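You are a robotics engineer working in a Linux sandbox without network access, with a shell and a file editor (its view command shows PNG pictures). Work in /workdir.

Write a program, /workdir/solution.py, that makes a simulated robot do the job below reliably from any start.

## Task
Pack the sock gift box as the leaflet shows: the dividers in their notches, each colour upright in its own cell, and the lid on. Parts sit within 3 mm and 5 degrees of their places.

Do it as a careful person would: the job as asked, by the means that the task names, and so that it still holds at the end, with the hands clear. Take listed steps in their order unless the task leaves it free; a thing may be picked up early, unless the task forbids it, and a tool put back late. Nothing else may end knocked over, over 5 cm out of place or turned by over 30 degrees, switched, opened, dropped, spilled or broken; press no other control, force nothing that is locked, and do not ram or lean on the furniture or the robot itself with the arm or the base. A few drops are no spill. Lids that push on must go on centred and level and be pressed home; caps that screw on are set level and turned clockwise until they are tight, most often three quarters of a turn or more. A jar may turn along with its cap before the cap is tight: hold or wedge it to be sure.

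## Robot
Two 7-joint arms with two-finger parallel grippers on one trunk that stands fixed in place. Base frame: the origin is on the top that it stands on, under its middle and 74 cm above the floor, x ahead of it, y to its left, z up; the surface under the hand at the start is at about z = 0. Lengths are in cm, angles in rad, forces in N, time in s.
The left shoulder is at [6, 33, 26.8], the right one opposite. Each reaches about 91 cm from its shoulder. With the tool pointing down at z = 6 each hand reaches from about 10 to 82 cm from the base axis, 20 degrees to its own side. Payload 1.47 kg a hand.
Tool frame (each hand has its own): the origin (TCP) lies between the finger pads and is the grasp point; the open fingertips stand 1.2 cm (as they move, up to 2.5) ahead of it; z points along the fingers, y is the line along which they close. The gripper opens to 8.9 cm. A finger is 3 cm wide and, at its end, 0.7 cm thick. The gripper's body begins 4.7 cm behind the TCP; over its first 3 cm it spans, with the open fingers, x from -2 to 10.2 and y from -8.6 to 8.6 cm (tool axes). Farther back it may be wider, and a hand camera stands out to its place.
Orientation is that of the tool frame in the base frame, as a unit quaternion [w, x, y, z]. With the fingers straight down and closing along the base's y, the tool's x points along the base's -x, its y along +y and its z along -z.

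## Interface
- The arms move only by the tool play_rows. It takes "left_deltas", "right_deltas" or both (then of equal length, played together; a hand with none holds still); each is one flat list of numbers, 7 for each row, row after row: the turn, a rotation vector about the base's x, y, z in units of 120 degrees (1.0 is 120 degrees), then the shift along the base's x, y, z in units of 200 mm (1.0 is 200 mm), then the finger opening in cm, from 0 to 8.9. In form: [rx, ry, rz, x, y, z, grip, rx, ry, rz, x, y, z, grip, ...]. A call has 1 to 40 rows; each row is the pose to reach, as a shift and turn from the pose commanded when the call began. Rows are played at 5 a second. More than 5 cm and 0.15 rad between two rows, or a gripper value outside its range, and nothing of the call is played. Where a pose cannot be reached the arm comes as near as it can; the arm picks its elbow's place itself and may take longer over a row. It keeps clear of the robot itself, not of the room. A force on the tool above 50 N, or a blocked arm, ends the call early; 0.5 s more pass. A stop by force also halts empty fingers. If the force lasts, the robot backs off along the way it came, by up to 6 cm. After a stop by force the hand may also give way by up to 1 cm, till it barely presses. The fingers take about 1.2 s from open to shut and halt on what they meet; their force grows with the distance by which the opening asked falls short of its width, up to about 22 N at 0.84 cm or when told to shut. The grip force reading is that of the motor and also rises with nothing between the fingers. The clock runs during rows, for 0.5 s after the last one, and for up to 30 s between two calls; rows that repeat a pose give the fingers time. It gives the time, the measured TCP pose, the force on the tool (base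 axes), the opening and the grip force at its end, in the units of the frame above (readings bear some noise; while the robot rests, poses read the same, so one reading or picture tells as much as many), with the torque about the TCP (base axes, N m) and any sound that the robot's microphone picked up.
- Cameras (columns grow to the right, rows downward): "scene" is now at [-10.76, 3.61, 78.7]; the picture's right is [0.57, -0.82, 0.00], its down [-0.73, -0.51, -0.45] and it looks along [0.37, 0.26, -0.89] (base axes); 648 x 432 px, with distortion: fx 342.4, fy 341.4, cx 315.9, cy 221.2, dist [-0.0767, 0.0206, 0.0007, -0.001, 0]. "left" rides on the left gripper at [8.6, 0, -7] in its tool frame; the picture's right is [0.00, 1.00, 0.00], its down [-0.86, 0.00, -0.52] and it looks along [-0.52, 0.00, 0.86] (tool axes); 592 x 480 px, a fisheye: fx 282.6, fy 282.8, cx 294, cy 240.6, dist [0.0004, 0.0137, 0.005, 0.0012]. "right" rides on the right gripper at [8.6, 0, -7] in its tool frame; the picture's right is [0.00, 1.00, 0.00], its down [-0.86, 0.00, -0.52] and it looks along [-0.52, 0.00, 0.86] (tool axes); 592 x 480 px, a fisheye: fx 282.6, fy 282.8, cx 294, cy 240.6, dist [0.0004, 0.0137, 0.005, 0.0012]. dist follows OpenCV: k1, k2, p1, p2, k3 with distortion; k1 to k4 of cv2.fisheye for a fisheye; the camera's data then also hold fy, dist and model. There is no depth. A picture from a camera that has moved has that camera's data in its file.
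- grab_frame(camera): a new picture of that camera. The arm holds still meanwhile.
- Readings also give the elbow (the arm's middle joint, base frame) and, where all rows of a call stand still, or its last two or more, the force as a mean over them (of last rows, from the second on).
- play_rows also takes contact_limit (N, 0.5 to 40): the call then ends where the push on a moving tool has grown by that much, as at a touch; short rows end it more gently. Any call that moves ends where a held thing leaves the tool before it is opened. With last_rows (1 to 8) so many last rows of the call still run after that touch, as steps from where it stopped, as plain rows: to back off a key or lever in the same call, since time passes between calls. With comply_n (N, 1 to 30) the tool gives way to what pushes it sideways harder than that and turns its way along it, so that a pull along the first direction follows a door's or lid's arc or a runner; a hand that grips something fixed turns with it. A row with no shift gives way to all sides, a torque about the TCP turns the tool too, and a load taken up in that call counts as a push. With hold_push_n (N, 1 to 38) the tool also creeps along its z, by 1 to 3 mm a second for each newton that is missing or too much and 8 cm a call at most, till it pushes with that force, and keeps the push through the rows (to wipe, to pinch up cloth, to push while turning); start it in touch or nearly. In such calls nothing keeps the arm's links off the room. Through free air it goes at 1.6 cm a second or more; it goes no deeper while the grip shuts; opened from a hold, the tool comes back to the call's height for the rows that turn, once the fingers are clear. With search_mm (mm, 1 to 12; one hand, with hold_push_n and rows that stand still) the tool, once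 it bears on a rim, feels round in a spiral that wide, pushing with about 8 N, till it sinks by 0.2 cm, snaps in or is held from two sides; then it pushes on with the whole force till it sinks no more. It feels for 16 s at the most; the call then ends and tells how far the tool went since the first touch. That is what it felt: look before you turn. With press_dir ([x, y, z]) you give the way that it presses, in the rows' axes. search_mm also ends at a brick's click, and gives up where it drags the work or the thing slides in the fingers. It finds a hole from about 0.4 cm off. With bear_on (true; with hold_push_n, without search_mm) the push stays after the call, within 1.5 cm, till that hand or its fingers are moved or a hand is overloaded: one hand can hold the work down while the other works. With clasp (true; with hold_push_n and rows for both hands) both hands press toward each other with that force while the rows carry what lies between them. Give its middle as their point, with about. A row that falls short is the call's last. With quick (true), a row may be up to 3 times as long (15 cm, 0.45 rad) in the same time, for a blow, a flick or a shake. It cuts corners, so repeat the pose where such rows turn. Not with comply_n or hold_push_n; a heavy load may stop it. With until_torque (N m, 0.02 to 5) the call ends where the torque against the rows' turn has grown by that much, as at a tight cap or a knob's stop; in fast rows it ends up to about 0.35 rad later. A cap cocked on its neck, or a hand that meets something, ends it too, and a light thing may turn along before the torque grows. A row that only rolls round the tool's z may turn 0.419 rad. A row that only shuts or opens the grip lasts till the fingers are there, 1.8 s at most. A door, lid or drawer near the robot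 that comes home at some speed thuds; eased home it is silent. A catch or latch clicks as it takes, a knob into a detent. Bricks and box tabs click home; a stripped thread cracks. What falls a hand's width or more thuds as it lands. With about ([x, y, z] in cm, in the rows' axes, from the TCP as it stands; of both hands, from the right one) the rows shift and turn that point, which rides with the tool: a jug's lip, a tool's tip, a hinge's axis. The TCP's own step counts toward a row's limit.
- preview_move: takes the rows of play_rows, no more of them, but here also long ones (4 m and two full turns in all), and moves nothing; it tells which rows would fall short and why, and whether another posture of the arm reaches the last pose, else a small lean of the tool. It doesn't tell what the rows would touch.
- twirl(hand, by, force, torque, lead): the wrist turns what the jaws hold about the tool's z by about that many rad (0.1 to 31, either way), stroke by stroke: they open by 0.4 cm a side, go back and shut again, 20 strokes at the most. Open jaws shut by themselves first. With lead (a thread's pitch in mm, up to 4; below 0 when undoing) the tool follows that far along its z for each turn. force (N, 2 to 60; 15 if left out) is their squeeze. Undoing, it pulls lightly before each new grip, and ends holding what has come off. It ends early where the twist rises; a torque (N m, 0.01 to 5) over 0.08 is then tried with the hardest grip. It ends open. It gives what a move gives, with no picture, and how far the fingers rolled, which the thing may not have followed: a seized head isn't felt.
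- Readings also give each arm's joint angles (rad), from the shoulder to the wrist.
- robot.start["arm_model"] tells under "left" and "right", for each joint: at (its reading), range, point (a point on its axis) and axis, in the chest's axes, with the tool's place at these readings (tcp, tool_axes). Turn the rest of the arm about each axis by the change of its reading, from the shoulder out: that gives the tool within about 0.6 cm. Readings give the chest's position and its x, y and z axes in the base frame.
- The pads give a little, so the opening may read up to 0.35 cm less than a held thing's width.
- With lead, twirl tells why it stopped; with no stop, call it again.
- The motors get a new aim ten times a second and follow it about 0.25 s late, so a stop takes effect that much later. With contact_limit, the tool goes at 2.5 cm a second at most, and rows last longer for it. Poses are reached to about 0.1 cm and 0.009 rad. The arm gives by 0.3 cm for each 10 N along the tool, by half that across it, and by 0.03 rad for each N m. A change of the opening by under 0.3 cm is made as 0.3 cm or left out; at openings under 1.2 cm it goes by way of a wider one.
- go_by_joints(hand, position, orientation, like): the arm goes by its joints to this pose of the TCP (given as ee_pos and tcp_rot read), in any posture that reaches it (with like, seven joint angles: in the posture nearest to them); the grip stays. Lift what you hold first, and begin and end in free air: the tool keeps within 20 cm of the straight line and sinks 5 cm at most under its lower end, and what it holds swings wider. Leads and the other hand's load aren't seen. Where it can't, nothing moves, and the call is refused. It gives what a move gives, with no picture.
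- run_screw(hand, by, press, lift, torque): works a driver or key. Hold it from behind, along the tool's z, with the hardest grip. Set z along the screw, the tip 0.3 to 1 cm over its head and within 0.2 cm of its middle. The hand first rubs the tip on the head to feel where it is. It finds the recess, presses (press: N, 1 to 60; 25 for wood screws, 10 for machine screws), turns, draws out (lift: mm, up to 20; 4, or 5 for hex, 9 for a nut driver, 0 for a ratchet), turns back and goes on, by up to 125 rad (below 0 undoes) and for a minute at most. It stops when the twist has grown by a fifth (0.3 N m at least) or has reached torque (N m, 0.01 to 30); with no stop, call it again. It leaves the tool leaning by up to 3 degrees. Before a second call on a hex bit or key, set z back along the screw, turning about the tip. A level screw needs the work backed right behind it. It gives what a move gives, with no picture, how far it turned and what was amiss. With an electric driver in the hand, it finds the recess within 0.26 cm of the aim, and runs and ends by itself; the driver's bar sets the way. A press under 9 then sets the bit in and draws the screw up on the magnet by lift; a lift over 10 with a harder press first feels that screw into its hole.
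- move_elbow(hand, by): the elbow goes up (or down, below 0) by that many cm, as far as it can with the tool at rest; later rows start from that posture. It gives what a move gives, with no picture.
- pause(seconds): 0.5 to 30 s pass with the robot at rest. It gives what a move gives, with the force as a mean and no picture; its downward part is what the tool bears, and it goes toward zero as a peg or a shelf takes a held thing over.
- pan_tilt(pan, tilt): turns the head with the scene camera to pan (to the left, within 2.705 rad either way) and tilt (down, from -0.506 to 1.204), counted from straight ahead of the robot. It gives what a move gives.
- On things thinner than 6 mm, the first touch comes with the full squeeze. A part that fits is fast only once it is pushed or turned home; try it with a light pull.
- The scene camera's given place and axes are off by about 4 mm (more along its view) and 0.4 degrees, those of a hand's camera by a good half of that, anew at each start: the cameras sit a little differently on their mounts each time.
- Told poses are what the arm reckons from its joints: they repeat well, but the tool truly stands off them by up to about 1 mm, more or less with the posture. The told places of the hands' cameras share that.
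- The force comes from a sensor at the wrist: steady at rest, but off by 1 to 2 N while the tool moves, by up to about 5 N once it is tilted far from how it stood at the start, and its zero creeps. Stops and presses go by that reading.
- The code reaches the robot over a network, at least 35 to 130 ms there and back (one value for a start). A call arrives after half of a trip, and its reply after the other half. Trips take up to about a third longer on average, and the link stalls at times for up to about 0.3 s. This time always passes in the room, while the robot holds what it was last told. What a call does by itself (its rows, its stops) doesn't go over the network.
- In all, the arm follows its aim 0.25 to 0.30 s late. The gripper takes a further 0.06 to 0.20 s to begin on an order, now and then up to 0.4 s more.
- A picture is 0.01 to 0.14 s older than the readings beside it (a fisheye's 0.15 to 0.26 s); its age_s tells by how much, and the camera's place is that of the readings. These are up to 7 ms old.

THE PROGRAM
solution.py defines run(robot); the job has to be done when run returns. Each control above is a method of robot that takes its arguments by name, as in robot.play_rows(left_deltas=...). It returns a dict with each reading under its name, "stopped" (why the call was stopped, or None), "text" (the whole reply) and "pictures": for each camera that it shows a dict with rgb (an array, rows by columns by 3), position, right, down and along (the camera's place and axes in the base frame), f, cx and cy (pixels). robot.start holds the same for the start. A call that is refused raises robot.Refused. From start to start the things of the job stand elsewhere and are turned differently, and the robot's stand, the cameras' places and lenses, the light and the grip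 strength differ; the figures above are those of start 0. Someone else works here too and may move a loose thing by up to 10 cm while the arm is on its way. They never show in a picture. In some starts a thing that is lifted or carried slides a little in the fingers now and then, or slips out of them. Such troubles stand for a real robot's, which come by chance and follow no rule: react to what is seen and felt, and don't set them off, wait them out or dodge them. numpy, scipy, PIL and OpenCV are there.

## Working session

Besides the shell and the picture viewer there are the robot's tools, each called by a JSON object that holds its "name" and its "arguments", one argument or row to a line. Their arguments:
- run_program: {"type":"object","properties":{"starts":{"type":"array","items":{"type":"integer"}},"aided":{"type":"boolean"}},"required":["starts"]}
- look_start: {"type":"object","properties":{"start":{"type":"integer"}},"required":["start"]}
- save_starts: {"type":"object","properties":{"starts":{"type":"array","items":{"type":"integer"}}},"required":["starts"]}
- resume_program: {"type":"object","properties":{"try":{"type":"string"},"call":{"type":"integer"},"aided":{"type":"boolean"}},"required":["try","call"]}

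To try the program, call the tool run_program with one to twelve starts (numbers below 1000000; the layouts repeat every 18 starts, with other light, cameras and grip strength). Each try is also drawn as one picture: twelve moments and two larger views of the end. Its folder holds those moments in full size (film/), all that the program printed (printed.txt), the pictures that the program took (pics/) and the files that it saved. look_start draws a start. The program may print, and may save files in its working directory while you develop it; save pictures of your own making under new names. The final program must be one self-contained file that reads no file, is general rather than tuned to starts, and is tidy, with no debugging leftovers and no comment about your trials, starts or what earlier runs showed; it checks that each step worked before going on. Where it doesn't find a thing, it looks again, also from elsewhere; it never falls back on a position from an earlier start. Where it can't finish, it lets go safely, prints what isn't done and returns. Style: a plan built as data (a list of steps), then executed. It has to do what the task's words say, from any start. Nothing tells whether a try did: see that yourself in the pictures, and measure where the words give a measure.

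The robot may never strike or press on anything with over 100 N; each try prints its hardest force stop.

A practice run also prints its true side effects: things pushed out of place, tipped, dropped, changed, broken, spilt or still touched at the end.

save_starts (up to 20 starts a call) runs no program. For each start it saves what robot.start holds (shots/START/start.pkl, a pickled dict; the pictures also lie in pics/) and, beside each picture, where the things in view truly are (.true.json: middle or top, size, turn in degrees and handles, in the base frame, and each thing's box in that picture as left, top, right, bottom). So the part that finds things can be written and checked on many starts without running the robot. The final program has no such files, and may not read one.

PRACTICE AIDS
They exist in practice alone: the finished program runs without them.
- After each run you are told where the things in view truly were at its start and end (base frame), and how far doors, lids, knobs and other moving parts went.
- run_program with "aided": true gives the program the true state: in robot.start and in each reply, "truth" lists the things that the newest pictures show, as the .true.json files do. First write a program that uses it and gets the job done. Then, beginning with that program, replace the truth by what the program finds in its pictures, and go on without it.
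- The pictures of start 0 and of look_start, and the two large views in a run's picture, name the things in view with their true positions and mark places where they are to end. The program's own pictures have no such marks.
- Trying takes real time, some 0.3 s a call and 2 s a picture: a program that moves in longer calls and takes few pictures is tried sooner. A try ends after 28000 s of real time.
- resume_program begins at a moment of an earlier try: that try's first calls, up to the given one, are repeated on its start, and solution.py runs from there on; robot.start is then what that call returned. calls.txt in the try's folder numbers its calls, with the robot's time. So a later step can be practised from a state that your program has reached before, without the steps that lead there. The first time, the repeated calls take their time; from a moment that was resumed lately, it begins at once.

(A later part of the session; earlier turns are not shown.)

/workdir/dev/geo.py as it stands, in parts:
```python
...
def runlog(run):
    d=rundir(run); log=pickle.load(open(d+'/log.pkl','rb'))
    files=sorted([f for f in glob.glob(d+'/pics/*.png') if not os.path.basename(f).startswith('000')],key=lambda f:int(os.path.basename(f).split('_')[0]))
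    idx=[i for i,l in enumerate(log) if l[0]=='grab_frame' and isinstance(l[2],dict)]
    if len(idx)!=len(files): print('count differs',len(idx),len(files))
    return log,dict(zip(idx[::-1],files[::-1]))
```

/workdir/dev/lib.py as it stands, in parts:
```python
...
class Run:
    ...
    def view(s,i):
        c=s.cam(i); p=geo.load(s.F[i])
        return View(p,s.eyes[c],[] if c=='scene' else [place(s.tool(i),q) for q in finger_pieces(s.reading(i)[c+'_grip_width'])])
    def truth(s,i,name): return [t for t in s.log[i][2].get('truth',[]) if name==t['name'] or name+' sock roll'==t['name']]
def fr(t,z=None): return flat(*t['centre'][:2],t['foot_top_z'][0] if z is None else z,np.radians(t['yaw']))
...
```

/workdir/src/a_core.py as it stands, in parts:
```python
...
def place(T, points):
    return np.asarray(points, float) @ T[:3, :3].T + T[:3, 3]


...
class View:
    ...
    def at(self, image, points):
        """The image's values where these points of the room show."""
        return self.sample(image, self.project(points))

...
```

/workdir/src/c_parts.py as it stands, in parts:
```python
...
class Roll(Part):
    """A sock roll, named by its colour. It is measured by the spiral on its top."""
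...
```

```bash
cd /workdir && ls runs | tail -20 && ls runs/012_start0 | head -30 && cat dev/lib.py dev/mont.py dev/calls.py dev/tr.py dev/n.sh dev/exp2.py && cat runs/012_start0/notes.txt | cut -c1-150 | head -120
```

```text
002_start3
003_start0
005_start0
006_start0
007_start0
007_start1
007_start2
008_start1
009_start2
010_start0
010_start1
010_start2
010_start3
011_start1
012_start0
012_start1
012_start3
012_start4
calls.txt
eyes.pkl
film
film.png
log.pkl
notes.txt
pics
printed.txt
solution.py
import sys; sys.path.insert(0,'dev')
import geo,os,time,collections
exec(open(os.environ.get('SOL','solution.py')).read())
np.set_printoptions(precision=3,suppress=True,linewidth=220)
class Run:
    def __init__(s,n):
        s.log,s.F=geo.runlog(n); s.eyes={c:Eye() for c in('left','right','scene')}; s.dir=geo.rundir(n)
        if os.path.exists(s.dir+'/eyes.pkl'):
            for c,(m,t) in geo.pickle.load(open(s.dir+'/eyes.pkl','rb')).items(): s.eyes[c].mount,s.eyes[c].table=m,t
        else:
            for c in s.eyes: View(geo.load(s.dir+f'/pics/000_{c}.png'),s.eyes[c])
    def reading(s,i):
        while not(isinstance(s.log[i][2],dict) and 'left_ee_pos' in s.log[i][2]): i-=1
        return s.log[i][2]
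    def cam(s,i): return s.log[i][1]['camera']
    def tool(s,i,h=None):
        h=h or s.cam(i); r=s.reading(i); return pose(r[h+'_ee_pos'],Rotation.from_quat(r[h+'_tcp_rot'],scalar_first=True).as_rotvec())
    def view(s,i):
        c=s.cam(i); p=geo.load(s.F[i])
        return View(p,s.eyes[c],[] if c=='scene' else [place(s.tool(i),q) for q in finger_pieces(s.reading(i)[c+'_grip_width'])])
    def truth(s,i,name): return [t for t in s.log[i][2].get('truth',[]) if name==t['name'] or name+' sock roll'==t['name']]
def fr(t,z=None): return flat(*t['centre'][:2],t['foot_top_z'][0] if z is None else z,np.radians(t['yaw']))
def draw(v,pts_cols,box=None,k=3,gamma=.8):
    x0,y0,x1,y1=box or (0,0,*v.rgb.shape[1::-1])
    im=cv2.resize((255*(v.lens['rgb'][y0:y1,x0:x1]/255.)**gamma).astype(np.uint8),None,fx=k,fy=k,interpolation=cv2.INTER_CUBIC)
    for P,c in pts_cols:
        if P.shape[-1]==3: P=v.project(P)
        for p in P.reshape(-1,2): cv2.circle(im,tuple(int(a) for a in np.round((p-[x0,y0]+.5)*k-.5)),1,c,-1)
    return im
import sys,os
from PIL import Image, ImageDraw
import geo
def mont(files,out,cols=3,scale=1,names=None):
    ims=[Image.open(f).convert('RGB') for f in files]
    w=int(max(i.width for i in ims)*scale); h=int(max(i.height for i in ims)*scale)
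    W=Image.new('RGB',(w*min(cols,len(ims)),h*((len(ims)+cols-1)//cols)))
    for k,(i,f) in enumerate(zip(ims,names or files)):
        i=i.resize((int(i.width*scale),int(i.height*scale)),Image.LANCZOS); ImageDraw.Draw(i).text((2,2),f.split('/')[-1],fill=(255,255,0)); W.paste(i,(k%cols*w,k//cols*h))
    W.save(out)
if __name__=='__main__':
    if os.path.exists('out/z.png'): os.remove('out/z.png')
    run,cols,scale=sys.argv[1],int(sys.argv[2]),float(sys.argv[3])
    log,F=geo.runlog(run)
    mont([F[int(n)] for n in sys.argv[4:]],'out/z.png',cols,scale,sys.argv[4:])
import sys,geo,numpy as np
log,F=geo.runlog(sys.argv[1]); a,b=int(sys.argv[2]),int(sys.argv[3])
for i in range(a,min(b+1,len(log))):
    n,kw,r=log[i]
    if not isinstance(r,dict): print(i,n,'REFUSED',r); continue
    h='left' if 'left_deltas' in kw or kw.get('hand')=='left' else 'right'
    if n in('play_rows','go_by_joints','pause'):
        print(i,n[:4],h,len(kw.get(h+'_deltas',[]))//7,'t',r['time'],r[h+'_ee_pos'],'F',r[h+'_contact_force'],'M',r[h+'_moment'],'w',r[h+'_grip_width'],r['stopped'] or '',[(k,r[k]) for k in r if k not in log[0][2] and 'allow' not in k and 'mean force' not in k and k!='truth'] or '', *([r[h+'_joint angles']] if len(sys.argv)>4 else []))
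    elif n=='grab_frame': print(i,'pic',kw['camera'])
    else: print(i,n,r['text'][:200])
import sys,geo
log,F=geo.runlog(sys.argv[1]); a,b=int(sys.argv[2]),int(sys.argv[3]); names=sys.argv[4:]; last={}
for i in range(a,min(b+1,len(log))):
    if log[i][0]=='grab_frame':
        print(i,log[i][1]['camera'],[(t['name'].split()[0],*t['centre'],t['yaw'],t['tilt']) for t in log[i][2].get('truth',[]) if any(n in t['name'] for n in names) and 'lid' not in t['name'] or 'lid' in names and 'lid' in t['name']])
# notable lines of a run's notes
for d in runs/$1*; do echo "== $d"; grep -E "SLI|STOP|TROUBLE|MOVED|FAILED|none|None|lies|at grip|relay" $d/notes.txt | cut -c1-${2:-150}; done
def run(robot):
    p=Packer(robot,[]); L,R=p.arms; L.opening=0
    A=L.aim
    def press(U):
        for dz in (.1,0,-.1,-.2,-.3):
            L.move(raised(U,dz)); r=robot.pause(seconds=.5)
            print(dz,L.tool[:3,3],r['left_contact_force'],r['left_moment'])
            if abs(r['left_contact_force'][2])>7: break
    press(A); L.look(); R.look()
    L.move(raised(A,.5))
    for dy in (.06,.12):
        print('dy',dy); U=pose((0,dy,0))@A; L.move(raised(U,.5)); press(U);L.move(raised(U,.5))
15 calibrated right [-1.02 -1.25 -0.   -0.07 -0.95 -2.32 -0.02  0.02  0.02] [297, 302, 261, 312]
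27 calibrated left [ 0.32  0.75 -0.   -1.03 -0.28  0.71 -0.01  0.01  0.01] [300, 312, 290, 295]
34 long divider left cost 0.1 
44     support 0.83
44   in hand [-0.1  -0.06  0.03] 0.1 err [-0.01  0.03  0.01] tilt 0 vs 0.2
50     support 0.77
50   check (([-0.03,  0.  , -0.02]), 'err [-0.08  0.04 -0.02] tilt 0 vs 0.0')
54 short divider left cost 0.1 
64     support 0.74
64   SLID [ 0.22 -0.   -0.12] -3.5 err [-0.08  0.03 -0.03] tilt 4 vs 3.5
67     support 0.75
67   SLID [ 0.23 -0.01 -0.12] -3.6 err [-0.06 -0.02  0.03] tilt 0 vs 0.2
73     support 0.77
73   check (([ 0.2 ,  0.04, -0.  ]), 'err [ 0.1  -0.03 -0.  ] tilt 0 vs 0.4')
74 TROUBLE the right arm was stopped on its way
79 short divider left cost 0.1 
89     support 0.79
89   in hand [ 0.12 -0.    0.03] 0.4 err [-0.06 -0.01  0.02] tilt 0 vs 0.3
91   STOPPED 2.55 (0, 0) 4
92   STOPPED 2.54 (0, 0) 7
94     support 0.73
94   in hand [0.09 0.01 0.  ] -0.1 err [-0.04 -0.02  0.02] tilt 1 vs 0.9
96   STOPPED 2.53 (0.12, 0) 4
97   STOPPED 2.31 (0.12, 0) 7
99     support 0.72
99   SLID [ 0.06 -0.01  0.07] 1.8 err [-0.11 -0.03 -0.05] tilt 2 vs 2.2
105     support 0.79
105   check (([ 0.2 , -0.01, -0.02]), 'err [ 0.12 -0.02 -0.02] tilt 0 vs 0.0')
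109 short divider left cost 0.1 
119     support 0.79
119   in hand [0.1  0.   0.01] 0.3 err [-0.11 -0.01  0.02] tilt 0 vs 0.4
125     support 0.77
125   check (([0.18, 0.04, 0.01]), 'err [ 0.12 -0.03  0.01] tilt 0 vs 0.3')
130   preview fails left [49.02 -0.96  6.5   0.96  0.   -0.26] [22.85  0.25  6.9   1.02  0.   -0.26] hort: row 6, 7, 8, 9 (row 6: joint 1 at its end (
131   preview fails left [49.02 -0.96  6.5  -2.44  0.    0.26] [22.85  0.25  6.9  -2.12 -0.    0.26] hort: row 6, 7, 8, 9, 10, 11, 12 (row 6: joint 1,
132   preview fails left [49.02 -0.96  6.5   0.7  -0.   -0.26] [22.85  0.25  6.9   1.02  0.   -0.26] hort: row 6, 7, 8, 9 (row 6: joint 1 at its end (
133   preview fails left [49.02 -0.96  6.5   0.96  0.   -0.26] [22.85  0.25  6.9  -0.03  0.   -0.26] hort: row 6, 7, 8, 9 (row 6: joint 1 at its end (
134   preview fails left [49.02 -0.96  6.5   0.96  0.   -0.26] [22.85  0.25  6.9  -0.29  0.   -0.26] hort: row 6, 7, 8, 9 (row 6: joint 1 at its end (
135   preview fails left [49.02 -0.96  6.5  -0.35  0.   -0.26] [22.85  0.25  6.9  -0.29  0.   -0.26] hort: row 6, 7, 8 (row 6: joint 1 at its end (1 i
136 red right cost 4.0 
138     spiral 0.78 0.81
141     spiral 0.74 0.79
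145     match 0.87
145   in hand [ 0.03 -0.    0.04] -0.5 err [-0.03  0.05  0.01] tilt 0 vs 0.8
150     spiral 0.81 0.94
150   check (([ 0.09, -0.  ,  0.  ]), 'err [-0.1  -0.01  0.  ] tilt 0 vs 0.0')
153   preview fails left [40.94 -1.26  6.5  -2.14  0.    0.  ] [21.89 -0.    6.9  -2.13  0.    0.  ] hort: row 5, 6, 7, 8, 9, 10, 11 (row 5: joint 1, 
154   preview fails left [40.94 -1.26  6.5   1.26  0.    0.  ] [21.89 -0.    6.9   1.01  0.    0.  ] hort: row 6, 7, 8, 9 (row 6: joint 1 at its end (
155   preview fails left [40.94 -1.26  6.5  -2.4   0.    0.  ] [21.89 -0.    6.9  -2.13  0.    0.  ] hort: row 6, 7, 8, 9, 10, 11, 12 (row 6: joint 1,
156   preview fails left [40.94 -1.26  6.5   1.52  0.    0.  ] [21.89 -0.    6.9   1.01  0.   -0.  ] hort: row 6, 7, 8, 9 (row 6: joint 1 at its end (
157   preview fails left [40.94 -1.26  6.5  -1.88  0.    0.  ] [21.89 -0.    6.9  -1.34 -0.    0.  ] hort: row 5, 6, 7, 8, 9, 10 (row 5: joint 1, 7 at
158   preview fails left [40.94 -1.26  6.5  -1.36  0.    0.  ] [21.89 -0.    6.9  -2.13  0.    0.  ] hort: row 6, 7, 8, 9, 10, 11 (row 6: joint 1 at i
159   preview fails right [29.76  1.14  6.5  -1.14  0.    0.26] [69.44  1.25  6.9  -2.33  0.    0.26] short: row 6, 7, 8, 9 (row 6: the arm would meet
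160 orange right cost 3.3 
162     spiral 0.79 0.79
165     spiral 0.72 0.51
169     match 0.81
169   in hand [ 0.08 -0.    0.1 ] -0.1 err [-0.06  0.08  0.04] tilt 0 vs 0.2
174     spiral 0.83 0.91
174   check (([ 0.  , -0.05,  0.  ]), 'err [-0.15  0.07  0.  ] tilt 0 vs 0.0')
178   preview fails left [44.9  -0.78  6.5   1.04  0.    0.  ] [22.47 -0.27  6.9   1.28  0.    0.  ] hort: row 5, 6, 7 (row 5: joint 1 at its end (1 i
179   preview fails left [44.9  -0.78  6.5   0.78  0.    0.  ] [22.47 -0.27  6.9   1.8   0.    0.  ] hort: row 5, 6, 7 (row 5: joint 1 at its end (1 i
180   preview fails left [44.9  -0.78  6.5   0.52  0.    0.  ] [22.47 -0.27  6.9  -1.6   0.    0.  ] hort: row 5, 6, 7 (row 5: joint 1 at its end (1 i
181   preview fails left [44.9  -0.78  6.5   1.04  0.    0.  ] [22.47 -0.27  6.9   2.06  0.    0.  ] hort: row 5, 6, 7 (row 5: joint 1 at its end (1 i
182   preview fails left [44.9  -0.78  6.5   0.25  0.    0.  ] [22.47 -0.27  6.9   1.54  0.    0.  ] hort: row 5, 6, 7 (row 5: joint 1 at its end (1 i
183   preview fails left [44.9  -0.78  6.5   1.04  0.    0.  ] [22.47 -0.27  6.9   1.01  0.    0.  ] hort: row 5, 6, 7 (row 5: joint 1 at its end (1 i
184   preview fails right [47.06  0.82  6.5  -1.08  0.    0.  ] [63.88  1.22  6.9  -2.31  0.    0.  ] short: row 5, 6, 7, 8 (row 5: the arm would meet
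185   preview fails right [47.06  0.82  6.5  -0.82  0.    0.  ] [63.88  1.22  6.9  -3.1   0.    0.  ] short: row 5, 6, 7, 8 (row 5: the arm would meet
186 yellow right cost 1.7 
189     spiral 0.84 0.94
192     spiral 0.79 0.68
196     match 0.93
196   in hand [-0.01  0.    0.04] 0.2 err [-0.12  0.12 -0.01] tilt 0 vs 0.1
201     spiral 0.85 0.89
201   check (([ 0.05, -0.05,  0.  ]), 'err [-0.1   0.13  0.  ] tilt 0 vs 0.0')
205   preview fails right [54.84  1.46  6.5  -5.39  0.    0.  ] [58.36  1.19  6.9  -5.42 -0.    0.  ] short: row 5, 6, 7, 8 (row 5: the arm would meet
206   preview fails right [54.84  1.46  6.5  -5.13  0.    0.  ] [58.36  1.19  6.9  -5.42 -0.    0.  ] short: row 5, 6, 7, 8 (row 5: the arm would meet
207   preview fails right [54.84  1.46  6.5  -5.65  0.    0.  ] [58.36  1.19  6.9  -5.68  0.    0.  ] short: row 5, 6, 7, 8 (row 5: the arm would meet
208   preview fails right [54.84  1.46  6.5  -1.72  0.    0.  ] [58.36  1.19  6.9  -3.07  0.    0.  ] short: row 5, 6, 7, 8, 9, 10 (row 5: the arm wou
209   preview fails right [54.84  1.46  6.5  -4.86  0.    0.  ] [58.36  1.19  6.9  -2.8  -0.    0.  ] short: row 5, 6, 7, 8 (row 5: the arm would meet
210   preview fails right [54.84  1.46  6.5  -5.39  0.    0.  ] [58.36  1.19  6.9  -5.16 -0.   -0.  ] short: row 5, 6, 7, 8 (row 5: the arm would meet
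211   preview fails left [12.96 -1.09  6.5  -2.58  0.   -0.26] [24.42 -0.5   6.9  -1.89  0.   -0.26] hort: row 6 (row 6: the arm would meet the robot'
212   preview fails left [12.96 -1.09  6.5  -2.58  0.   -0.26] [24.42 -0.5   6.9  -0.85  0.   -0.26] hort: row 6, 11, 12, 13 (row 6: the arm would mee
213   preview fails left [12.96 -1.09  6.5  -3.1   0.   -0.26] [24.42 -0.5   6.9  -1.89  0.   -0.26] hort: row 6, 7, 8, 9, 10, 11, 12, 13 (row 6: join
214   preview fails left [12.96 -1.09  6.5  -2.31 -0.   -0.26] [24.42 -0.5   6.9  -0.85 -0.   -0.26] hort: row 6, 11, 12, 13 (row 6: the arm would mee
215 green left cost 3.8 
218     spiral 0.76 0.68
221     spiral 0.73 0.58
225     match 0.81
225   in hand [0.07 0.   0.04] -0.6 err [0.02 0.02 0.05] tilt 0 vs 0.7
230     spiral 0.79 0.87
230   check (([ 0.02, -0.15,  0.  ]), 'err [-0.11  0.    0.  ] tilt 0 vs 0.0')
234 white left cost 1.1 
236     spiral 0.83 0.22
236 TROUBLE the white is not where it was
240 white left cost 1.1 
242     spiral 0.84 0.22
242 TROUBLE the white is not where it was
246 white left cost 1.1 
248     spiral 0.83 0.22
248 TROUBLE the white is not where it was
252 white left cost 1.1 
254     spiral 0.84 0.23
254 TROUBLE the white is not where it was
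258 white left cost 1.1 
260     spiral 0.83 0.23
260 TROUBLE the white is not where it was
260 FAILED white
264   preview fails left [38.76 -0.56  6.5   0.56  0.    0.  ] [16.29  0.    6.9  -2.66  0.    0.  ] hort: row 10, 11 (row 10: joint 5, 7 at its end (
265   preview fails left [38.76 -0.56  6.5   0.56  0.    0.  ] [16.29  0.    6.9  -0.04  0.    0.  ] hort: row 9, 10 (row 9: the arm would meet the ro
266   preview fails left [38.76 -0.56  6.5   0.04  0.    0.  ] [16.29  0.    6.9  -2.66 -0.    0.  ] hort: row 10, 11 (row 10: joint 5, 7 at its end (
267   preview fails left [38.76 -0.56  6.5   0.83  0.    0.  ] [16.29  0.    6.9  -0.04  0.    0.  ] hort: row 9, 10 (row 9: the arm would meet the ro
268   preview fails left [38.76 -0.56  6.5   1.09  0.    0.  ] [16.29  0.    6.9  -2.92 -0.    0.  ] hort: row 11, 12 (row 11: joint 5, 7 at its end (
269   preview fails left [38.76 -0.56  6.5  -0.22  0.    0.  ] [16.29  0.    6.9  -2.66 -0.    0.  ] hort: row 10, 11 (row 10: joint 5, 7 at its end (
270   preview fails right [55.87  0.94  6.5  -0.94  0.    0.  ] [68.02  1.33  6.9  -3.99  0.    0.  ] short: row 5, 6, 7, 8, 10 (row 5: the arm would 
271   preview fails right [55.87  0.94  6.5  -1.21  0.    0.  ] [68.02  1.33  6.9  -4.77  0.   -0.  ] short: row 5, 6, 7, 8, 11 (row 5: the arm would 
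272   preview fails right [55.87  0.94  6.5  -1.21  0.    0.  ] [68.02  1.33  6.9  -1.89  0.    0.  ] short: row 5, 6, 7, 8, 9 (row 5: the arm would m
273   preview fails right [55.87  0.94  6.5  -1.21  0.    0.  ] [68.02  1.33  6.9  -2.15  0.    0.  ] short: row 5, 6, 7, 8, 9 (row 5: the arm would m
274   preview fails right [55.87  0.94  6.5  -0.68  0.    0.  ] [68.02  1.33  6.9  -1.89  0.    0.  ] short: row 6, 7, 8, 9, 10, 11 (row 6: the arm wo
275   preview fails right [55.87  0.94  6.5  -0.68  0.    0.  ] [68.02  1.33  6.9  -3.72  0.   -0.  ] short: row 6, 7, 8 (row 6: the arm would meet th
```

View /workdir/start0/pics/000_scene.png

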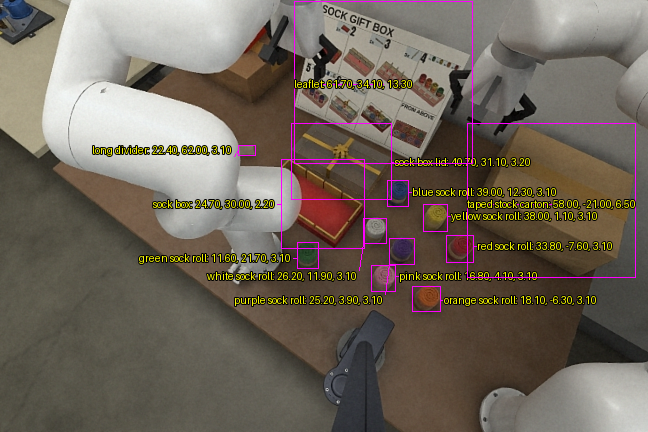

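```bash
cd /workdir && cat > dev/t1.py <<'E'
from lib import *
r=Run('12_0')
for i in (236,):
    v=r.view(i); t=r.truth(i,'white')[0]; T=fr(t)
    tone=v.at(v.tone,place(T,Roll.TOP)); print(i,np.percentile(tone,[10,50,90],axis=0), v.eye.table)
E
python dev/t1.py; python dev/calls.py 12_0 70 78 j; python dev/calls.py 12_1 165 171 j; grep -v preview runs/012_start3/notes.txt | cut -c1-140 | sed -n 1,200p
```

```text
236 [[-0.114 -0.083 -0.28 ]
 [-0.106 -0.074  0.072]
 [-0.095 -0.058  0.223]] [109.609  96.395  84.396]
70 play left 3 t 142.5 [27.64, 24.09, 4.44] F [-0.5, 0.1, -0.4] M [-0.02, -0.07, 0.0] w 2.0   [2.395, -0.375, -1.824, 2.55, 2.557, -0.637, 1.021]
71 play left 8 t 144.6 [27.64, 24.07, 11.46] F [-0.5, 0.7, 0.1] M [-0.11, -0.07, 0.01] w 2.0   [1.936, -0.384, -1.335, 2.494, 2.683, -0.853, 0.911]
72 pic left
73 pic right
74 play right 6 t 146.1 [31.73, 7.43, 16.0] F [0.0, 0.2, 0.1] M [-0.02, 0.0, 0.0] w 0.0  [('right hand out of reach, approached as far as the arm can', 'row 3 (row 3: the arm would meet the other arm; short by 1.1 cm and 0.0 rad)')] [0.321, 0.145, 0.702, 2.112, -0.11, 0.925, 1.084]
75 play left 3 t 147.3 [27.63, 24.07, 11.46] F [-0.2, 0.2, 0.0] M [-0.03, -0.02, 0.0] w 2.0   [1.936, -0.384, -1.335, 2.494, 2.683, -0.853, 0.911]
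76 play left 4 t 148.7 [27.61, 24.06, 17.04] F [-0.4, 0.4, -0.2] M [-0.05, -0.05, 0.01] w 2.0   [1.756, -0.468, -1.091, 2.428, 2.704, -1.04, 0.925]
77 play left 15 t 152.3 [23.98, 54.01, 21.01] F [-0.4, 0.2, -0.3] M [-0.02, -0.06, 0.0] w 2.0   [0.916, -0.915, -1.138, 2.323, 2.323, -1.4, 0.176]
78 pic left
165 play left 18 t 290.6 [34.01, 50.01, 21.03] F [-0.4, -0.1, 0.3] M [0.02, -0.04, 0.01] w 0.0   [1.309, -0.642, -1.398, 2.101, 2.47, -1.244, 0.199]
166 pic left
167 play left 13 t 294.2 [30.01, 25.01, 20.99] F [-0.2, 0.1, 0.2] M [0.0, -0.01, 0.0] w 0.0   [1.457, -0.37, -0.902, 2.32, 2.817, -1.082, 0.75]
168 pic left
169 play right 27 t 299.7 [37.38, 11.4, 16.83] F [0.1, 0.0, 0.0] M [-0.01, 0.02, 0.02] w 0.0  [('right hand out of reach, approached as far as the arm can', 'row 23 (row 23: the arm would meet the other arm; short by 2.2 cm and 0.0 rad)')] [0.421, 0.358, 0.602, 1.826, -0.234, 1.033, 1.131]
170 play left 19 t 304.1 [11.2, 62.51, 21.99] F [0.0, 0.1, 0.2] M [0.0, 0.02, 0.01] w 0.0   [0.417, -0.85, -1.199, 2.22, 2.346, -1.384, 0.52]
171 go_b left 0 t 305.8 [11.19, 62.55, 22.0] F [-0.3, 0.1, 0.4] M [-0.01, -0.02, 0.01] w 0.0   [-0.297, -0.105, -1.03, 2.124, 3.039, -1.073, -0.318]
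15 calibrated right [-2.54  1.    0.01  0.94  0.61 -1.92 -0.03  0.05  0.03] [281, 312, 303, 287]
27 calibrated left [ 0.49 -0.4  -0.02 -1.43 -1.22 -0.14 -0.04  0.04  0.02] [287, 312, 283, 289]
34 long divider left cost 0.5 
44     support 0.74
44   in hand [0.03 0.01 0.06] -0.0 err [ 0.03  0.07 -0.09] tilt 0 vs 0.1
50     support 0.67
50   check (([0.02, 0.01, 0.02]), 'err [0.05 0.04 0.02] tilt 0 vs 0.0')
54 short divider left cost 0.0 
64     support 0.67
64   in hand [-0.12 -0.03 -0.  ] -0.4 err [ 0.06  0.04 -0.  ] tilt 0 vs 0.5
70     support 0.67
70   check (([0.23, 0.03, 0.08]), 'err [0.24 0.03 0.08] tilt 0 vs 0.1')
71 short divider left cost 0.0 
81     support 0.68
81   in hand [ 0.03 -0.06  0.09] -0.2 err [-0.    0.05 -0.07] tilt 0 vs 0.3
87     support 0.74
87   check (([ 0.18, -0.04,  0.01]), 'err [0.19 0.01 0.01] tilt 0 vs 0.7')
91 short divider left cost 0.0 
101     support 0.72
101   in hand [-0.14 -0.05 -0.02] -0.1 err [ 0.01  0.   -0.04] tilt 0 vs 0.1
107     support 0.72
107   check (([0.13, 0.03, 0.01]), 'err [ 0.2  -0.05  0.01] tilt 0 vs 0.6')
111 short divider left cost 0.1 
121     support 0.70
121   in hand [-0.14 -0.02  0.03] 0.0 err [-0.03 -0.05 -0.05] tilt 0 vs 0.4
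127     support 0.70
127   check (([0.27, 0.03, 0.06]), 'err [ 0.2  -0.09  0.06] tilt 0 vs 0.9')
128 short divider left cost 0.0 
138     support 0.71
138   in hand [ 0.04 -0.02  0.13] 0.7 err [-0.01  0.02 -0.03] tilt 1 vs 0.8
144     support 0.71
144   check (([ 0.27, -0.03,  0.08]), 'err [ 0.19 -0.06  0.08] tilt 0 vs 0.6')
145 short divider left cost 0.0 
155     support 0.74
155   in hand [ 0.19 -0.04  0.12] 0.6 err [-0.01 -0.03  0.  ] tilt 1 vs 0.8
161     support 0.70
161   check (([ 0.21, -0.  ,  0.04]), 'err [ 0.19 -0.02  0.04] tilt 0 vs 0.4')
168 red right cost 1.4 
170     spiral 0.83 0.96
173     spiral 0.82 0.78
177     match 0.95
177   in hand [-0.   -0.    0.03] 0.2 err [ 0.11 -0.12 -0.04] tilt 0 vs 0.3
182     spiral 0.79 0.92
182   check (([-0.07, -0.  , -0.  ]), 'err [ 0.1  -0.05 -0.  ] tilt 0 vs 0.0')
192 orange right cost 2.2 
194     spiral 0.86 0.71
197     spiral 0.8 0.49
201     match 0.89
201   in hand [-0.07 -0.   -0.03] -0.4 err [-0.01 -0.16  0.01] tilt 0 vs 0.3
206     spiral 0.86 0.84
206   check (([-0.05,  0.07, -0.  ]), 'err [ 0.02 -0.07 -0.  ] tilt 0 vs 0.0')
210 yellow right cost 1.7 
213     spiral 0.88 0.79
216     spiral 0.85 0.67
220     match 0.9
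220   in hand [-0.03  0.    0.06] 0.5 err [ 0.13 -0.15 -0.01] tilt 0 vs 0.5
225     spiral 0.81 0.95
225   check (([-0.02, -0.02, -0.  ]), 'err [ 0.09 -0.12 -0.  ] tilt 0 vs 0.0')
235 green right cost 1.1 
237     spiral 0.85 0.97
240     spiral 0.83 0.82
244 TROUBLE the box is not in sight
249 green right cost 1.1 
251     spiral 0.22 0.0
251 TROUBLE the green is not where it was
261 TROUBLE the green was not found
272 TROUBLE the green was not found
283 TROUBLE the green was not found
283 FAILED green
287 white right cost 1.1 
289     spiral 0.86 0.99
292     spiral 0.78 0.78
296     match 0.94
296   in hand [0.01 0.   0.01] -0.3 err [ 0.06 -0.04 -0.02] tilt 0 vs 0.4
301     spiral 0.86 0.99
301   check (([-0.03, -0.02, -0.  ]), 'err [ 0.08 -0.   -0.  ] tilt 0 vs 0.0')
306 blue right cost 3.6 
309     spiral 0.86 0.98
312     spiral 0.81 0.88
316     match 0.92
316   in hand [-0. -0.  0.] 0.3 err [ 0.04 -0.1  -0.03] tilt 0 vs 0.3
321     spiral 0.78 0.98
321   check (([ 0.09,  0.03, -0.  ]), 'err [ 0.12 -0.14 -0.  ] tilt 0 vs 0.0')
330 pink right cost 2.7 
332     spiral 0.86 0.99
335     spiral 0.79 0.84
339     match 0.89
339   in hand [-0.04  0.    0.01] 0.3 err [ 0.13 -0.13  0.04] tilt 0 vs 0.4
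344     spiral 0.86 0.99
344   check (([ 0.03, -0.02, -0.  ]), 'err [ 0.15 -0.08 -0.  ] tilt 0 vs 0.0')
348 purple right cost 1.1 
350     spiral 0.87 0.84
353     spiral 0.84 0.75
357     match 0.92
357   in hand [-0.04 -0.    0.06] 0.1 err [ 0.   -0.05 -0.06] tilt 0 vs 0.4
359   STOPPED 0.91 (0, 0) 4
360   STOPPED 0.83 (0, 0) 7
361 TROUBLE the box is not in sight
366 purple right cost 1.1 
368     spiral 0.25 0.0
368 TROUBLE the purple is not where it was
378 TROUBLE the purple was not found
389 TROUBLE the purple was not found
400 TROUBLE the purple was not found
400 FAILED purple
404 lid left cost 0.4 
413     support 0.90
413   in hand [-0.09 -0.08  0.1 ] 0.2 err [ 0.01 -0.03 -0.07] tilt 0 vs 0.3
418   check (([-0.01, -0.08, -0.01]), 'err [-0.07 -0.03 -0.01] tilt 0 vs 0.0')
```

```bash
cd /workdir && python dev/calls.py 12_3 240 246; python dev/calls.py 12_3 355 364; python dev/tr.py 12_3 0 420 "sock box" | awk 'NR%6==0' | cut -c1-120; python dev/mont.py 12_3 2 1 225 244 357 361
```

```text
240 pic right
241 play right 3 t 440.9 [21.16, -2.64, 6.52] F [-0.2, 0.3, 0.9] M [-0.05, -0.03, 0.0] w 4.72  
242 play right 11 t 443.6 [21.16, -2.65, 14.31] F [0.0, 0.3, 0.1] M [-0.03, 0.0, 0.0] w 4.72  
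243 play right 8 t 445.8 [25.5, 8.67, 13.86] F [0.3, 0.4, 0.3] M [-0.05, 0.05, 0.01] w 4.72  
244 pic right
245 play right 3 t 447.8 [25.5, 8.67, 13.86] F [0.3, 0.3, 0.7] M [-0.03, 0.04, 0.01] w 5.73  
246 play right 3 t 448.9 [25.49, 8.64, 16.99] F [0.1, 0.1, 0.6] M [0.0, 0.01, 0.01] w 5.73  
355 play right 11 t 668.5 [29.96, -12.85, 14.3] F [0.0, 0.0, 0.6] M [0.01, -0.01, 0.0] w 4.72  
356 play right 13 t 671.7 [19.8, 9.3, 13.89] F [-0.3, -0.2, 0.2] M [0.04, -0.05, 0.0] w 4.72  
357 pic right
358 play right 7 t 674.2 [19.8, 9.34, 11.33] F [0.0, 0.1, 0.5] M [0.0, -0.01, 0.0] w 4.72  
359 play right 29 t 679.2 [19.81, 9.3, 7.86] F [-0.5, 0.2, 1.0] M [0.01, -0.03, 0.01] w 4.72 stopped in row 22 (right hand): the force on the tool changed by as much as was asked; the commanded pose now lies on the row's line, as far along as the tool got [('stopped in row 22 (right hand)', "the force on the tool changed by as much as was asked; the commanded pose now lies on the row's line, as far along as the tool got")]
360 play right 10 t 680.6 [19.82, 9.31, 7.78] F [-0.4, -0.2, 0.4] M [0.04, -0.04, 0.0] w 4.72 stopped in row 4 (right hand): the force on the tool changed by as much as was asked; the commanded pose now lies on the row's line, as far along as the tool got [('stopped in row 4 (right hand)', "the force on the tool changed by as much as was asked; the commanded pose now lies on the row's line, as far along as the tool got")]
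361 pic right
362 play right 3 t 682.9 [19.79, 9.31, 7.79] F [-1.3, 0.0, 1.5] M [0.01, -0.03, -0.01] w 5.69  
363 play right 5 t 684.5 [19.74, 9.26, 16.97] F [-0.1, 0.1, 0.7] M [-0.01, -0.01, -0.01] w 5.73  
364 play right 24 t 689.9 [36.94, -41.3, 28.02] F [-0.1, 0.3, 0.7] M [-0.03, -0.02, 0.0] w 5.73  
21 left [('sock', 23.2, 15.5, 2.2, -95.0, 0)]
36 left [('sock', 23.2, 15.5, 2.2, -95.0, 0)]
53 left [('sock', 23.2, 15.5, 2.2, -95.0, 0)]
70 right [('sock', 23.3, 16.3, 2.2, -95.0, 0)]
87 right [('sock', 23.3, 16.3, 2.2, -96.0, 0)]
106 left [('sock', 23.4, 17.1, 2.2, -96.0, 0)]
121 right [('sock', 23.4, 17.1, 2.2, -96.0, 0)]
138 right [('sock', 23.5, 17.8, 2.2, -96.0, 0)]
155 right [('sock', 23.5, 17.8, 2.2, -96.0, 0)]
177 right [('sock', 23.5, 17.8, 2.2, -96.0, 0)]
206 right [('sock', 23.5, 17.8, 2.2, -96.0, 0)]
228 scene [('sock', 23.5, 17.8, 2.2, -96.0, 0)]
253 scene [('sock', 23.5, 17.8, 2.2, -96.0, 0)]
266 left [('sock', 23.5, 17.8, 2.2, -96.0, 0)]
279 left [('sock', 23.5, 17.8, 2.2, -96.0, 0)]
296 right [('sock', 23.5, 17.8, 2.2, -96.0, 0)]
321 right [('sock', 23.5, 17.8, 2.2, -96.0, 0)]
347 scene [('sock', 23.5, 17.8, 2.2, -96.0, 0)]
368 right [('sock', 23.6, 17.8, 2.2, -96.0, 0)]
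381 scene [('sock', 23.6, 17.8, 2.2, -96.0, 0)]
394 left [('sock', 23.6, 17.8, 2.2, -96.0, 0)]
409 left [('sock', 23.6, 17.8, 2.2, -96.0, 0)]
```

View /workdir/out/z.png

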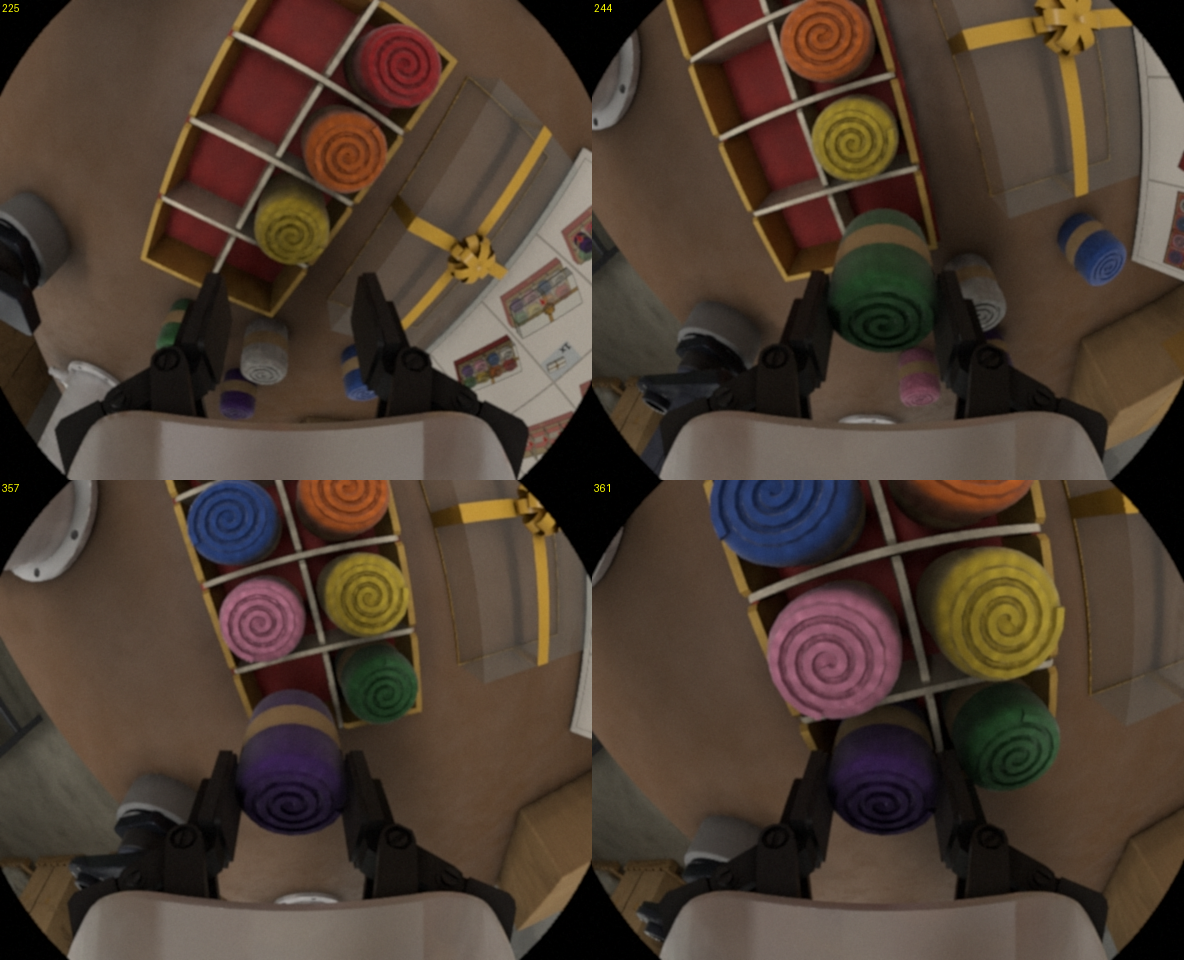

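```bash
cd /workdir && python dev/tr.py 12_3 50 165 "sock box" short | cut -c1-220; python dev/calls.py 12_3 62 72 | cut -c1-140
```

```text
50 right [('sock', 23.2, 15.5, 2.2, -95.0, 0), ('short', 25.3, 44.9, 3.1, -92.0, 0), ('short', 28.7, 44.8, 3.1, -92.0, 0), ('short', 32.0, 44.7, 3.1, -92.0, 0)]
53 left [('sock', 23.2, 15.5, 2.2, -95.0, 0), ('short', 25.3, 44.9, 3.1, -92.0, 0), ('short', 28.7, 44.8, 3.1, -92.0, 0), ('short', 32.0, 44.7, 3.1, -92.0, 0)]
56 left [('sock', 23.2, 15.5, 2.2, -95.0, 0), ('short', 25.3, 44.9, 3.1, -92.0, 0), ('short', 28.7, 44.8, 3.1, -92.0, 0), ('short', 32.0, 44.7, 3.1, -92.0, 0)]
59 left [('sock', 23.2, 15.5, 2.2, -95.0, 0), ('short', 25.3, 44.9, 3.1, -92.0, 0), ('short', 28.7, 44.8, 3.1, -92.0, 0), ('short', 32.0, 44.7, 3.1, -92.0, 0)]
63 left [('sock', 23.2, 15.5, 2.2, -95.0, 0), ('short', 25.3, 44.9, 3.1, -92.0, 0), ('short', 28.7, 44.8, 3.1, -92.0, 0), ('short', 22.8, 9.7, 6.9, 175.0, 0)]
64 right [('sock', 23.2, 15.5, 2.2, -95.0, 0), ('short', 25.3, 44.9, 3.1, -92.0, 0), ('short', 28.7, 44.8, 3.1, -92.0, 0), ('short', 22.8, 9.7, 6.9, 175.0, 0)]
69 left [('sock', 23.3, 16.3, 2.2, -95.0, 0), ('short', 25.3, 44.9, 3.1, -92.0, 0), ('short', 28.7, 44.8, 3.1, -92.0, 0), ('short', 22.8, 10.5, 2.3, 175.0, 0)]
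70 right [('sock', 23.3, 16.3, 2.2, -95.0, 0), ('short', 25.3, 44.9, 3.1, -92.0, 0), ('short', 28.7, 44.8, 3.1, -92.0, 0), ('short', 22.8, 10.5, 2.3, 175.0, 0)]
73 left [('sock', 23.3, 16.3, 2.2, -95.0, 0), ('short', 25.3, 44.9, 3.1, -92.0, 0), ('short', 28.7, 44.8, 3.1, -92.0, 0), ('short', 22.8, 10.5, 2.3, 175.0, 0)]
76 left [('sock', 23.3, 16.3, 2.2, -95.0, 0), ('short', 25.3, 44.9, 3.1, -92.0, 0), ('short', 28.7, 44.8, 3.1, -92.0, 0), ('short', 22.8, 10.5, 2.3, 175.0, 0)]
80 left [('sock', 23.3, 16.3, 2.2, -95.0, 0), ('short', 25.3, 44.9, 3.1, -92.0, 0), ('short', 28.7, 44.8, 3.1, -92.0, 0), ('short', 22.8, 10.5, 6.9, 175.0, 0)]
81 right [('sock', 23.3, 16.3, 2.2, -95.0, 0), ('short', 25.3, 44.9, 3.1, -92.0, 0), ('short', 28.7, 44.8, 3.1, -92.0, 0), ('short', 22.8, 10.5, 6.9, 175.0, 0)]
86 left [('sock', 23.3, 16.3, 2.2, -96.0, 0), ('short', 25.3, 44.9, 3.1, -92.0, 0), ('short', 28.7, 44.8, 3.1, -92.0, 0), ('short', 22.8, 10.5, 2.3, 174.0, 0)]
87 right [('sock', 23.3, 16.3, 2.2, -96.0, 0), ('short', 25.3, 44.9, 3.1, -92.0, 0), ('short', 28.7, 44.8, 3.1, -92.0, 0), ('short', 22.8, 10.5, 2.3, 174.0, 0)]
90 left [('sock', 23.3, 16.3, 2.2, -96.0, 0), ('short', 25.3, 44.9, 3.1, -92.0, 0), ('short', 28.7, 44.8, 3.1, -92.0, 0), ('short', 22.8, 10.5, 2.3, 174.0, 0)]
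93 left [('sock', 23.3, 16.3, 2.2, -96.0, 0), ('short', 25.3, 44.9, 3.1, -92.0, 0), ('short', 28.7, 44.8, 3.1, -92.0, 0), ('short', 22.8, 10.5, 2.3, 174.0, 0)]
96 left [('sock', 23.3, 16.3, 2.2, -96.0, 0), ('short', 25.3, 44.9, 3.1, -92.0, 0), ('short', 28.7, 44.8, 3.1, -92.0, 0), ('short', 22.8, 10.5, 2.3, 174.0, 0)]
100 left [('sock', 23.3, 16.3, 2.2, -96.0, 0), ('short', 25.3, 44.9, 3.1, -92.0, 0), ('short', 23.5, 16.3, 7.0, 174.0, 0), ('short', 22.8, 10.5, 2.3, 174.0, 0)]
101 right [('sock', 23.3, 16.3, 2.2, -96.0, 0), ('short', 25.3, 44.9, 3.1, -92.0, 0), ('short', 23.5, 16.3, 7.0, 174.0, 0), ('short', 22.8, 10.5, 2.3, 174.0, 0)]
106 left [('sock', 23.4, 17.1, 2.2, -96.0, 0), ('short', 25.3, 44.9, 3.1, -92.0, 0), ('short', 23.4, 17.2, 2.3, 174.0, 0), ('short', 22.9, 11.3, 2.3, 174.0, 0)]
107 right [('sock', 23.4, 17.1, 2.2, -96.0, 0), ('short', 25.3, 44.9, 3.1, -92.0, 0), ('short', 23.4, 17.2, 2.3, 174.0, 0), ('short', 22.9, 11.3, 2.3, 174.0, 0)]
110 left [('sock', 23.4, 17.1, 2.2, -96.0, 0), ('short', 25.3, 44.9, 3.1, -92.0, 0), ('short', 23.4, 17.2, 2.3, 174.0, 0), ('short', 22.9, 11.3, 2.3, 174.0, 0)]
113 left [('sock', 23.4, 17.1, 2.2, -96.0, 0), ('short', 25.3, 44.9, 3.1, -92.0, 0), ('short', 23.4, 17.2, 2.3, 174.0, 0), ('short', 22.9, 11.3, 2.3, 174.0, 0)]
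116 left [('sock', 23.4, 17.1, 2.2, -96.0, 0), ('short', 25.3, 44.9, 3.1, -92.0, 0), ('short', 23.4, 17.2, 2.3, 174.0, 0), ('short', 22.9, 11.3, 2.3, 174.0, 0)]
120 left [('sock', 23.4, 17.1, 2.2, -96.0, 0), ('short', 24.2, 22.9, 6.9, 174.0, 0), ('short', 23.4, 17.2, 2.3, 174.0, 0), ('short', 22.9, 11.3, 2.3, 174.0, 0)]
121 right [('sock', 23.4, 17.1, 2.2, -96.0, 0), ('short', 24.2, 22.9, 6.9, 174.0, 0), ('short', 23.4, 17.2, 2.3, 174.0, 0), ('short', 22.9, 11.3, 2.3, 174.0, 0)]
126 left [('sock', 23.5, 17.8, 2.2, -96.0, 0), ('short', 24.2, 23.7, 2.3, 174.0, 0), ('short', 23.5, 17.9, 2.3, 174.0, 0), ('short', 23.0, 12.0, 2.3, 174.0, 0)]
127 right [('sock', 23.5, 17.8, 2.2, -96.0, 0), ('short', 24.2, 23.7, 2.3, 174.0, 0), ('short', 23.5, 17.9, 2.3, 174.0, 0), ('short', 23.0, 12.0, 2.3, 174.0, 0)]
130 left [('sock', 23.5, 17.8, 2.2, -96.0, 0), ('short', 24.2, 23.7, 2.3, 174.0, 0), ('short', 23.5, 17.9, 2.3, 174.0, 0), ('short', 23.0, 12.0, 2.3, 174.0, 0)]
133 left [('sock', 23.5, 17.8, 2.2, -96.0, 0), ('short', 24.2, 23.7, 2.3, 174.0, 0), ('short', 23.5, 17.9, 2.3, 174.0, 0), ('short', 23.0, 12.0, 2.3, 174.0, 0)]
137 left [('sock', 23.5, 17.8, 2.2, -96.0, 0), ('short', 24.1, 23.6, 6.8, 174.0, 1), ('short', 23.5, 17.9, 2.3, 174.0, 0), ('short', 23.0, 12.0, 2.3, 174.0, 0)]
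138 right [('sock', 23.5, 17.8, 2.2, -96.0, 0), ('short', 24.1, 23.6, 6.8, 174.0, 1), ('short', 23.5, 17.9, 2.3, 174.0, 0), ('short', 23.0, 12.0, 2.3, 174.0, 0)]
143 left [('sock', 23.5, 17.8, 2.2, -96.0, 0), ('short', 24.2, 23.6, 2.3, 174.0, 0), ('short', 23.5, 17.9, 2.3, 174.0, 0), ('short', 23.0, 12.0, 2.3, 174.0, 0)]
144 right [('sock', 23.5, 17.8, 2.2, -96.0, 0), ('short', 24.2, 23.6, 2.3, 174.0, 0), ('short', 23.5, 17.9, 2.3, 174.0, 0), ('short', 23.0, 12.0, 2.3, 174.0, 0)]
147 left [('sock', 23.5, 17.8, 2.2, -96.0, 0), ('short', 24.2, 23.6, 2.3, 174.0, 0), ('short', 23.5, 17.9, 2.3, 174.0, 0), ('short', 23.0, 12.0, 2.3, 174.0, 0)]
150 left [('sock', 23.5, 17.8, 2.2, -96.0, 0), ('short', 24.2, 23.6, 2.3, 174.0, 0), ('short', 23.5, 17.9, 2.3, 174.0, 0), ('short', 23.0, 12.0, 2.3, 174.0, 0)]
154 left [('sock', 23.5, 17.8, 2.2, -96.0, 0), ('short', 23.9, 23.6, 6.8, 174.0, 1), ('short', 23.5, 17.8, 2.3, 174.0, 0), ('short', 22.9, 12.0, 2.3, 174.0, 0)]
155 right [('sock', 23.5, 17.8, 2.2, -96.0, 0), ('short', 23.9, 23.6, 6.8, 174.0, 1), ('short', 23.5, 17.8, 2.3, 174.0, 0), ('short', 22.9, 12.0, 2.3, 174.0, 0)]
160 left [('sock', 23.5, 17.8, 2.2, -96.0, 0), ('short', 24.2, 23.5, 2.3, 173.0, 0), ('short', 23.5, 17.8, 2.3, 174.0, 0), ('short', 22.9, 12.0, 2.3, 174.0, 0)]
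161 right [('sock', 23.5, 17.8, 2.2, -96.0, 0), ('short', 24.2, 23.5, 2.3, 173.0, 0), ('short', 23.5, 17.8, 2.3, 174.0, 0), ('short', 22.9, 12.0, 2.3, 174.0, 0)]
165 scene [('sock', 23.5, 17.8, 2.2, -96.0, 0), ('short', 24.2, 23.5, 2.3, 173.0, 0), ('short', 23.5, 17.8, 2.3, 174.0, 0), ('short', 22.9, 12.0, 2.3, 174.0, 0)]
62 play left 18 t 132.0 [25.61, 9.53, 9.22] F [0.1, 0.0, 0.1] M [-0.01, 0.02, 0.01] w 0.27  
63 pic left
64 pic right
65 play left 3 t 133.5 [25.59, 9.64, 9.0] F [0.1, 0.0, -0.2] M [0.0, 0.01, 0.01] w 0.27  
66 play left 29 t 139.4 [25.54, 9.63, 4.6] F [-0.4, -0.2, 1.0] M [0.01, 0.0, 0.01] w 0.27 stopped in row 27 (left hand): the force on the to
67 play left 3 t 141.0 [25.54, 9.63, 4.59] F [0.1, -0.1, 0.6] M [0.0, 0.02, 0.01] w 1.99  
68 play left 8 t 143.2 [25.53, 9.61, 11.63] F [-0.1, -0.5, 0.2] M [0.07, -0.01, 0.01] w 1.99  
69 pic left
70 pic right
71 preview_move every row is in reach
72 play left 5 t 145.2 [25.91, 10.32, 10.62] F [-0.1, -0.2, 0.2] M [0.03, -0.01, 0.01] w 1.99  
```

```bash
cd /workdir && cat > dev/moves.py <<'E'
import sys,geo,numpy as np
for run in sys.argv[2:]:
    log,F=geo.runlog(run); last=None; out=[]
    for i,(n,kw,r) in enumerate(log):
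        if n!='grab_frame' or not isinstance(r,dict): continue
        for t in r.get('truth',[]):
            if t['name']==sys.argv[1]:
                c=np.array(t['centre'][:2]+[t['yaw']/8])
                if last is not None and np.abs(c-last[1]).max()>.25: out.append(f"{last[0]}->{i}: {np.round((c-last[1])*[1,1,8],1)}")
                last=(i,c)
    print(run,'; '.join(out))
E
python dev/moves.py "sock box" 10_0 10_1 10_2 10_3 12_0 12_1 12_3 12_4 7_0 7_1 7_2; python dev/calls.py 12_3 81 86 | cut -c1-140;python dev/calls.py 12_3 101 106 | cut -c1-140; python dev/mont.py 12_3 2 1 64 70 63 69
```

```text
10_0 
10_1 
10_2 
10_3 
12_0 
12_1 133->137: [-0.3 -0.1  0. ]; 138->143: [0.3 0.2 0. ]
12_3 64->69: [0.1 0.8 0. ]; 101->106: [0.1 0.8 0. ]; 121->126: [0.1 0.7 0. ]
12_4 468->472: [-0.4  0.9  3. ]; 578->583: [0.  0.5 0. ]
7_0 76->91: [ 0.4  0.  -1. ]
7_1 78->93: [0.7 0.  0. ]; 93->95: [-0.4  0.   0. ]
7_2 44->59: [0.  0.3 0. ]
81 pic right
82 play left 3 t 157.2 [25.72, 10.34, 9.11] F [0.0, 0.0, 0.1] M [0.01, 0.02, 0.01] w 0.27  
83 play left 29 t 163.2 [25.74, 10.3, 4.69] F [-0.4, 0.2, 1.5] M [0.04, 0.0, 0.02] w 0.27 stopped in row 28 (left hand): the force on the to
84 play left 3 t 164.8 [25.74, 10.3, 4.68] F [0.1, 0.1, 0.6] M [-0.01, 0.03, 0.01] w 1.99  
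85 play left 8 t 167.0 [25.77, 10.27, 11.62] F [0.2, -0.3, 0.1] M [0.04, 0.03, 0.01] w 1.99  
86 pic left
101 pic right
102 play left 3 t 192.7 [26.12, 16.14, 8.98] F [-0.1, -0.4, 0.2] M [0.06, -0.01, 0.01] w 0.27  
103 play left 29 t 198.7 [26.11, 16.15, 4.6] F [-0.3, 0.2, 1.0] M [0.01, 0.03, -0.01] w 0.27 stopped in row 27 (left hand): the force on the
104 play left 3 t 200.3 [26.11, 16.15, 4.59] F [0.3, -0.1, -0.2] M [0.01, 0.05, 0.0] w 1.99  
105 play left 8 t 202.4 [26.14, 16.12, 11.57] F [-0.1, -0.3, 0.3] M [0.05, -0.02, 0.0] w 1.99  
106 pic left
```

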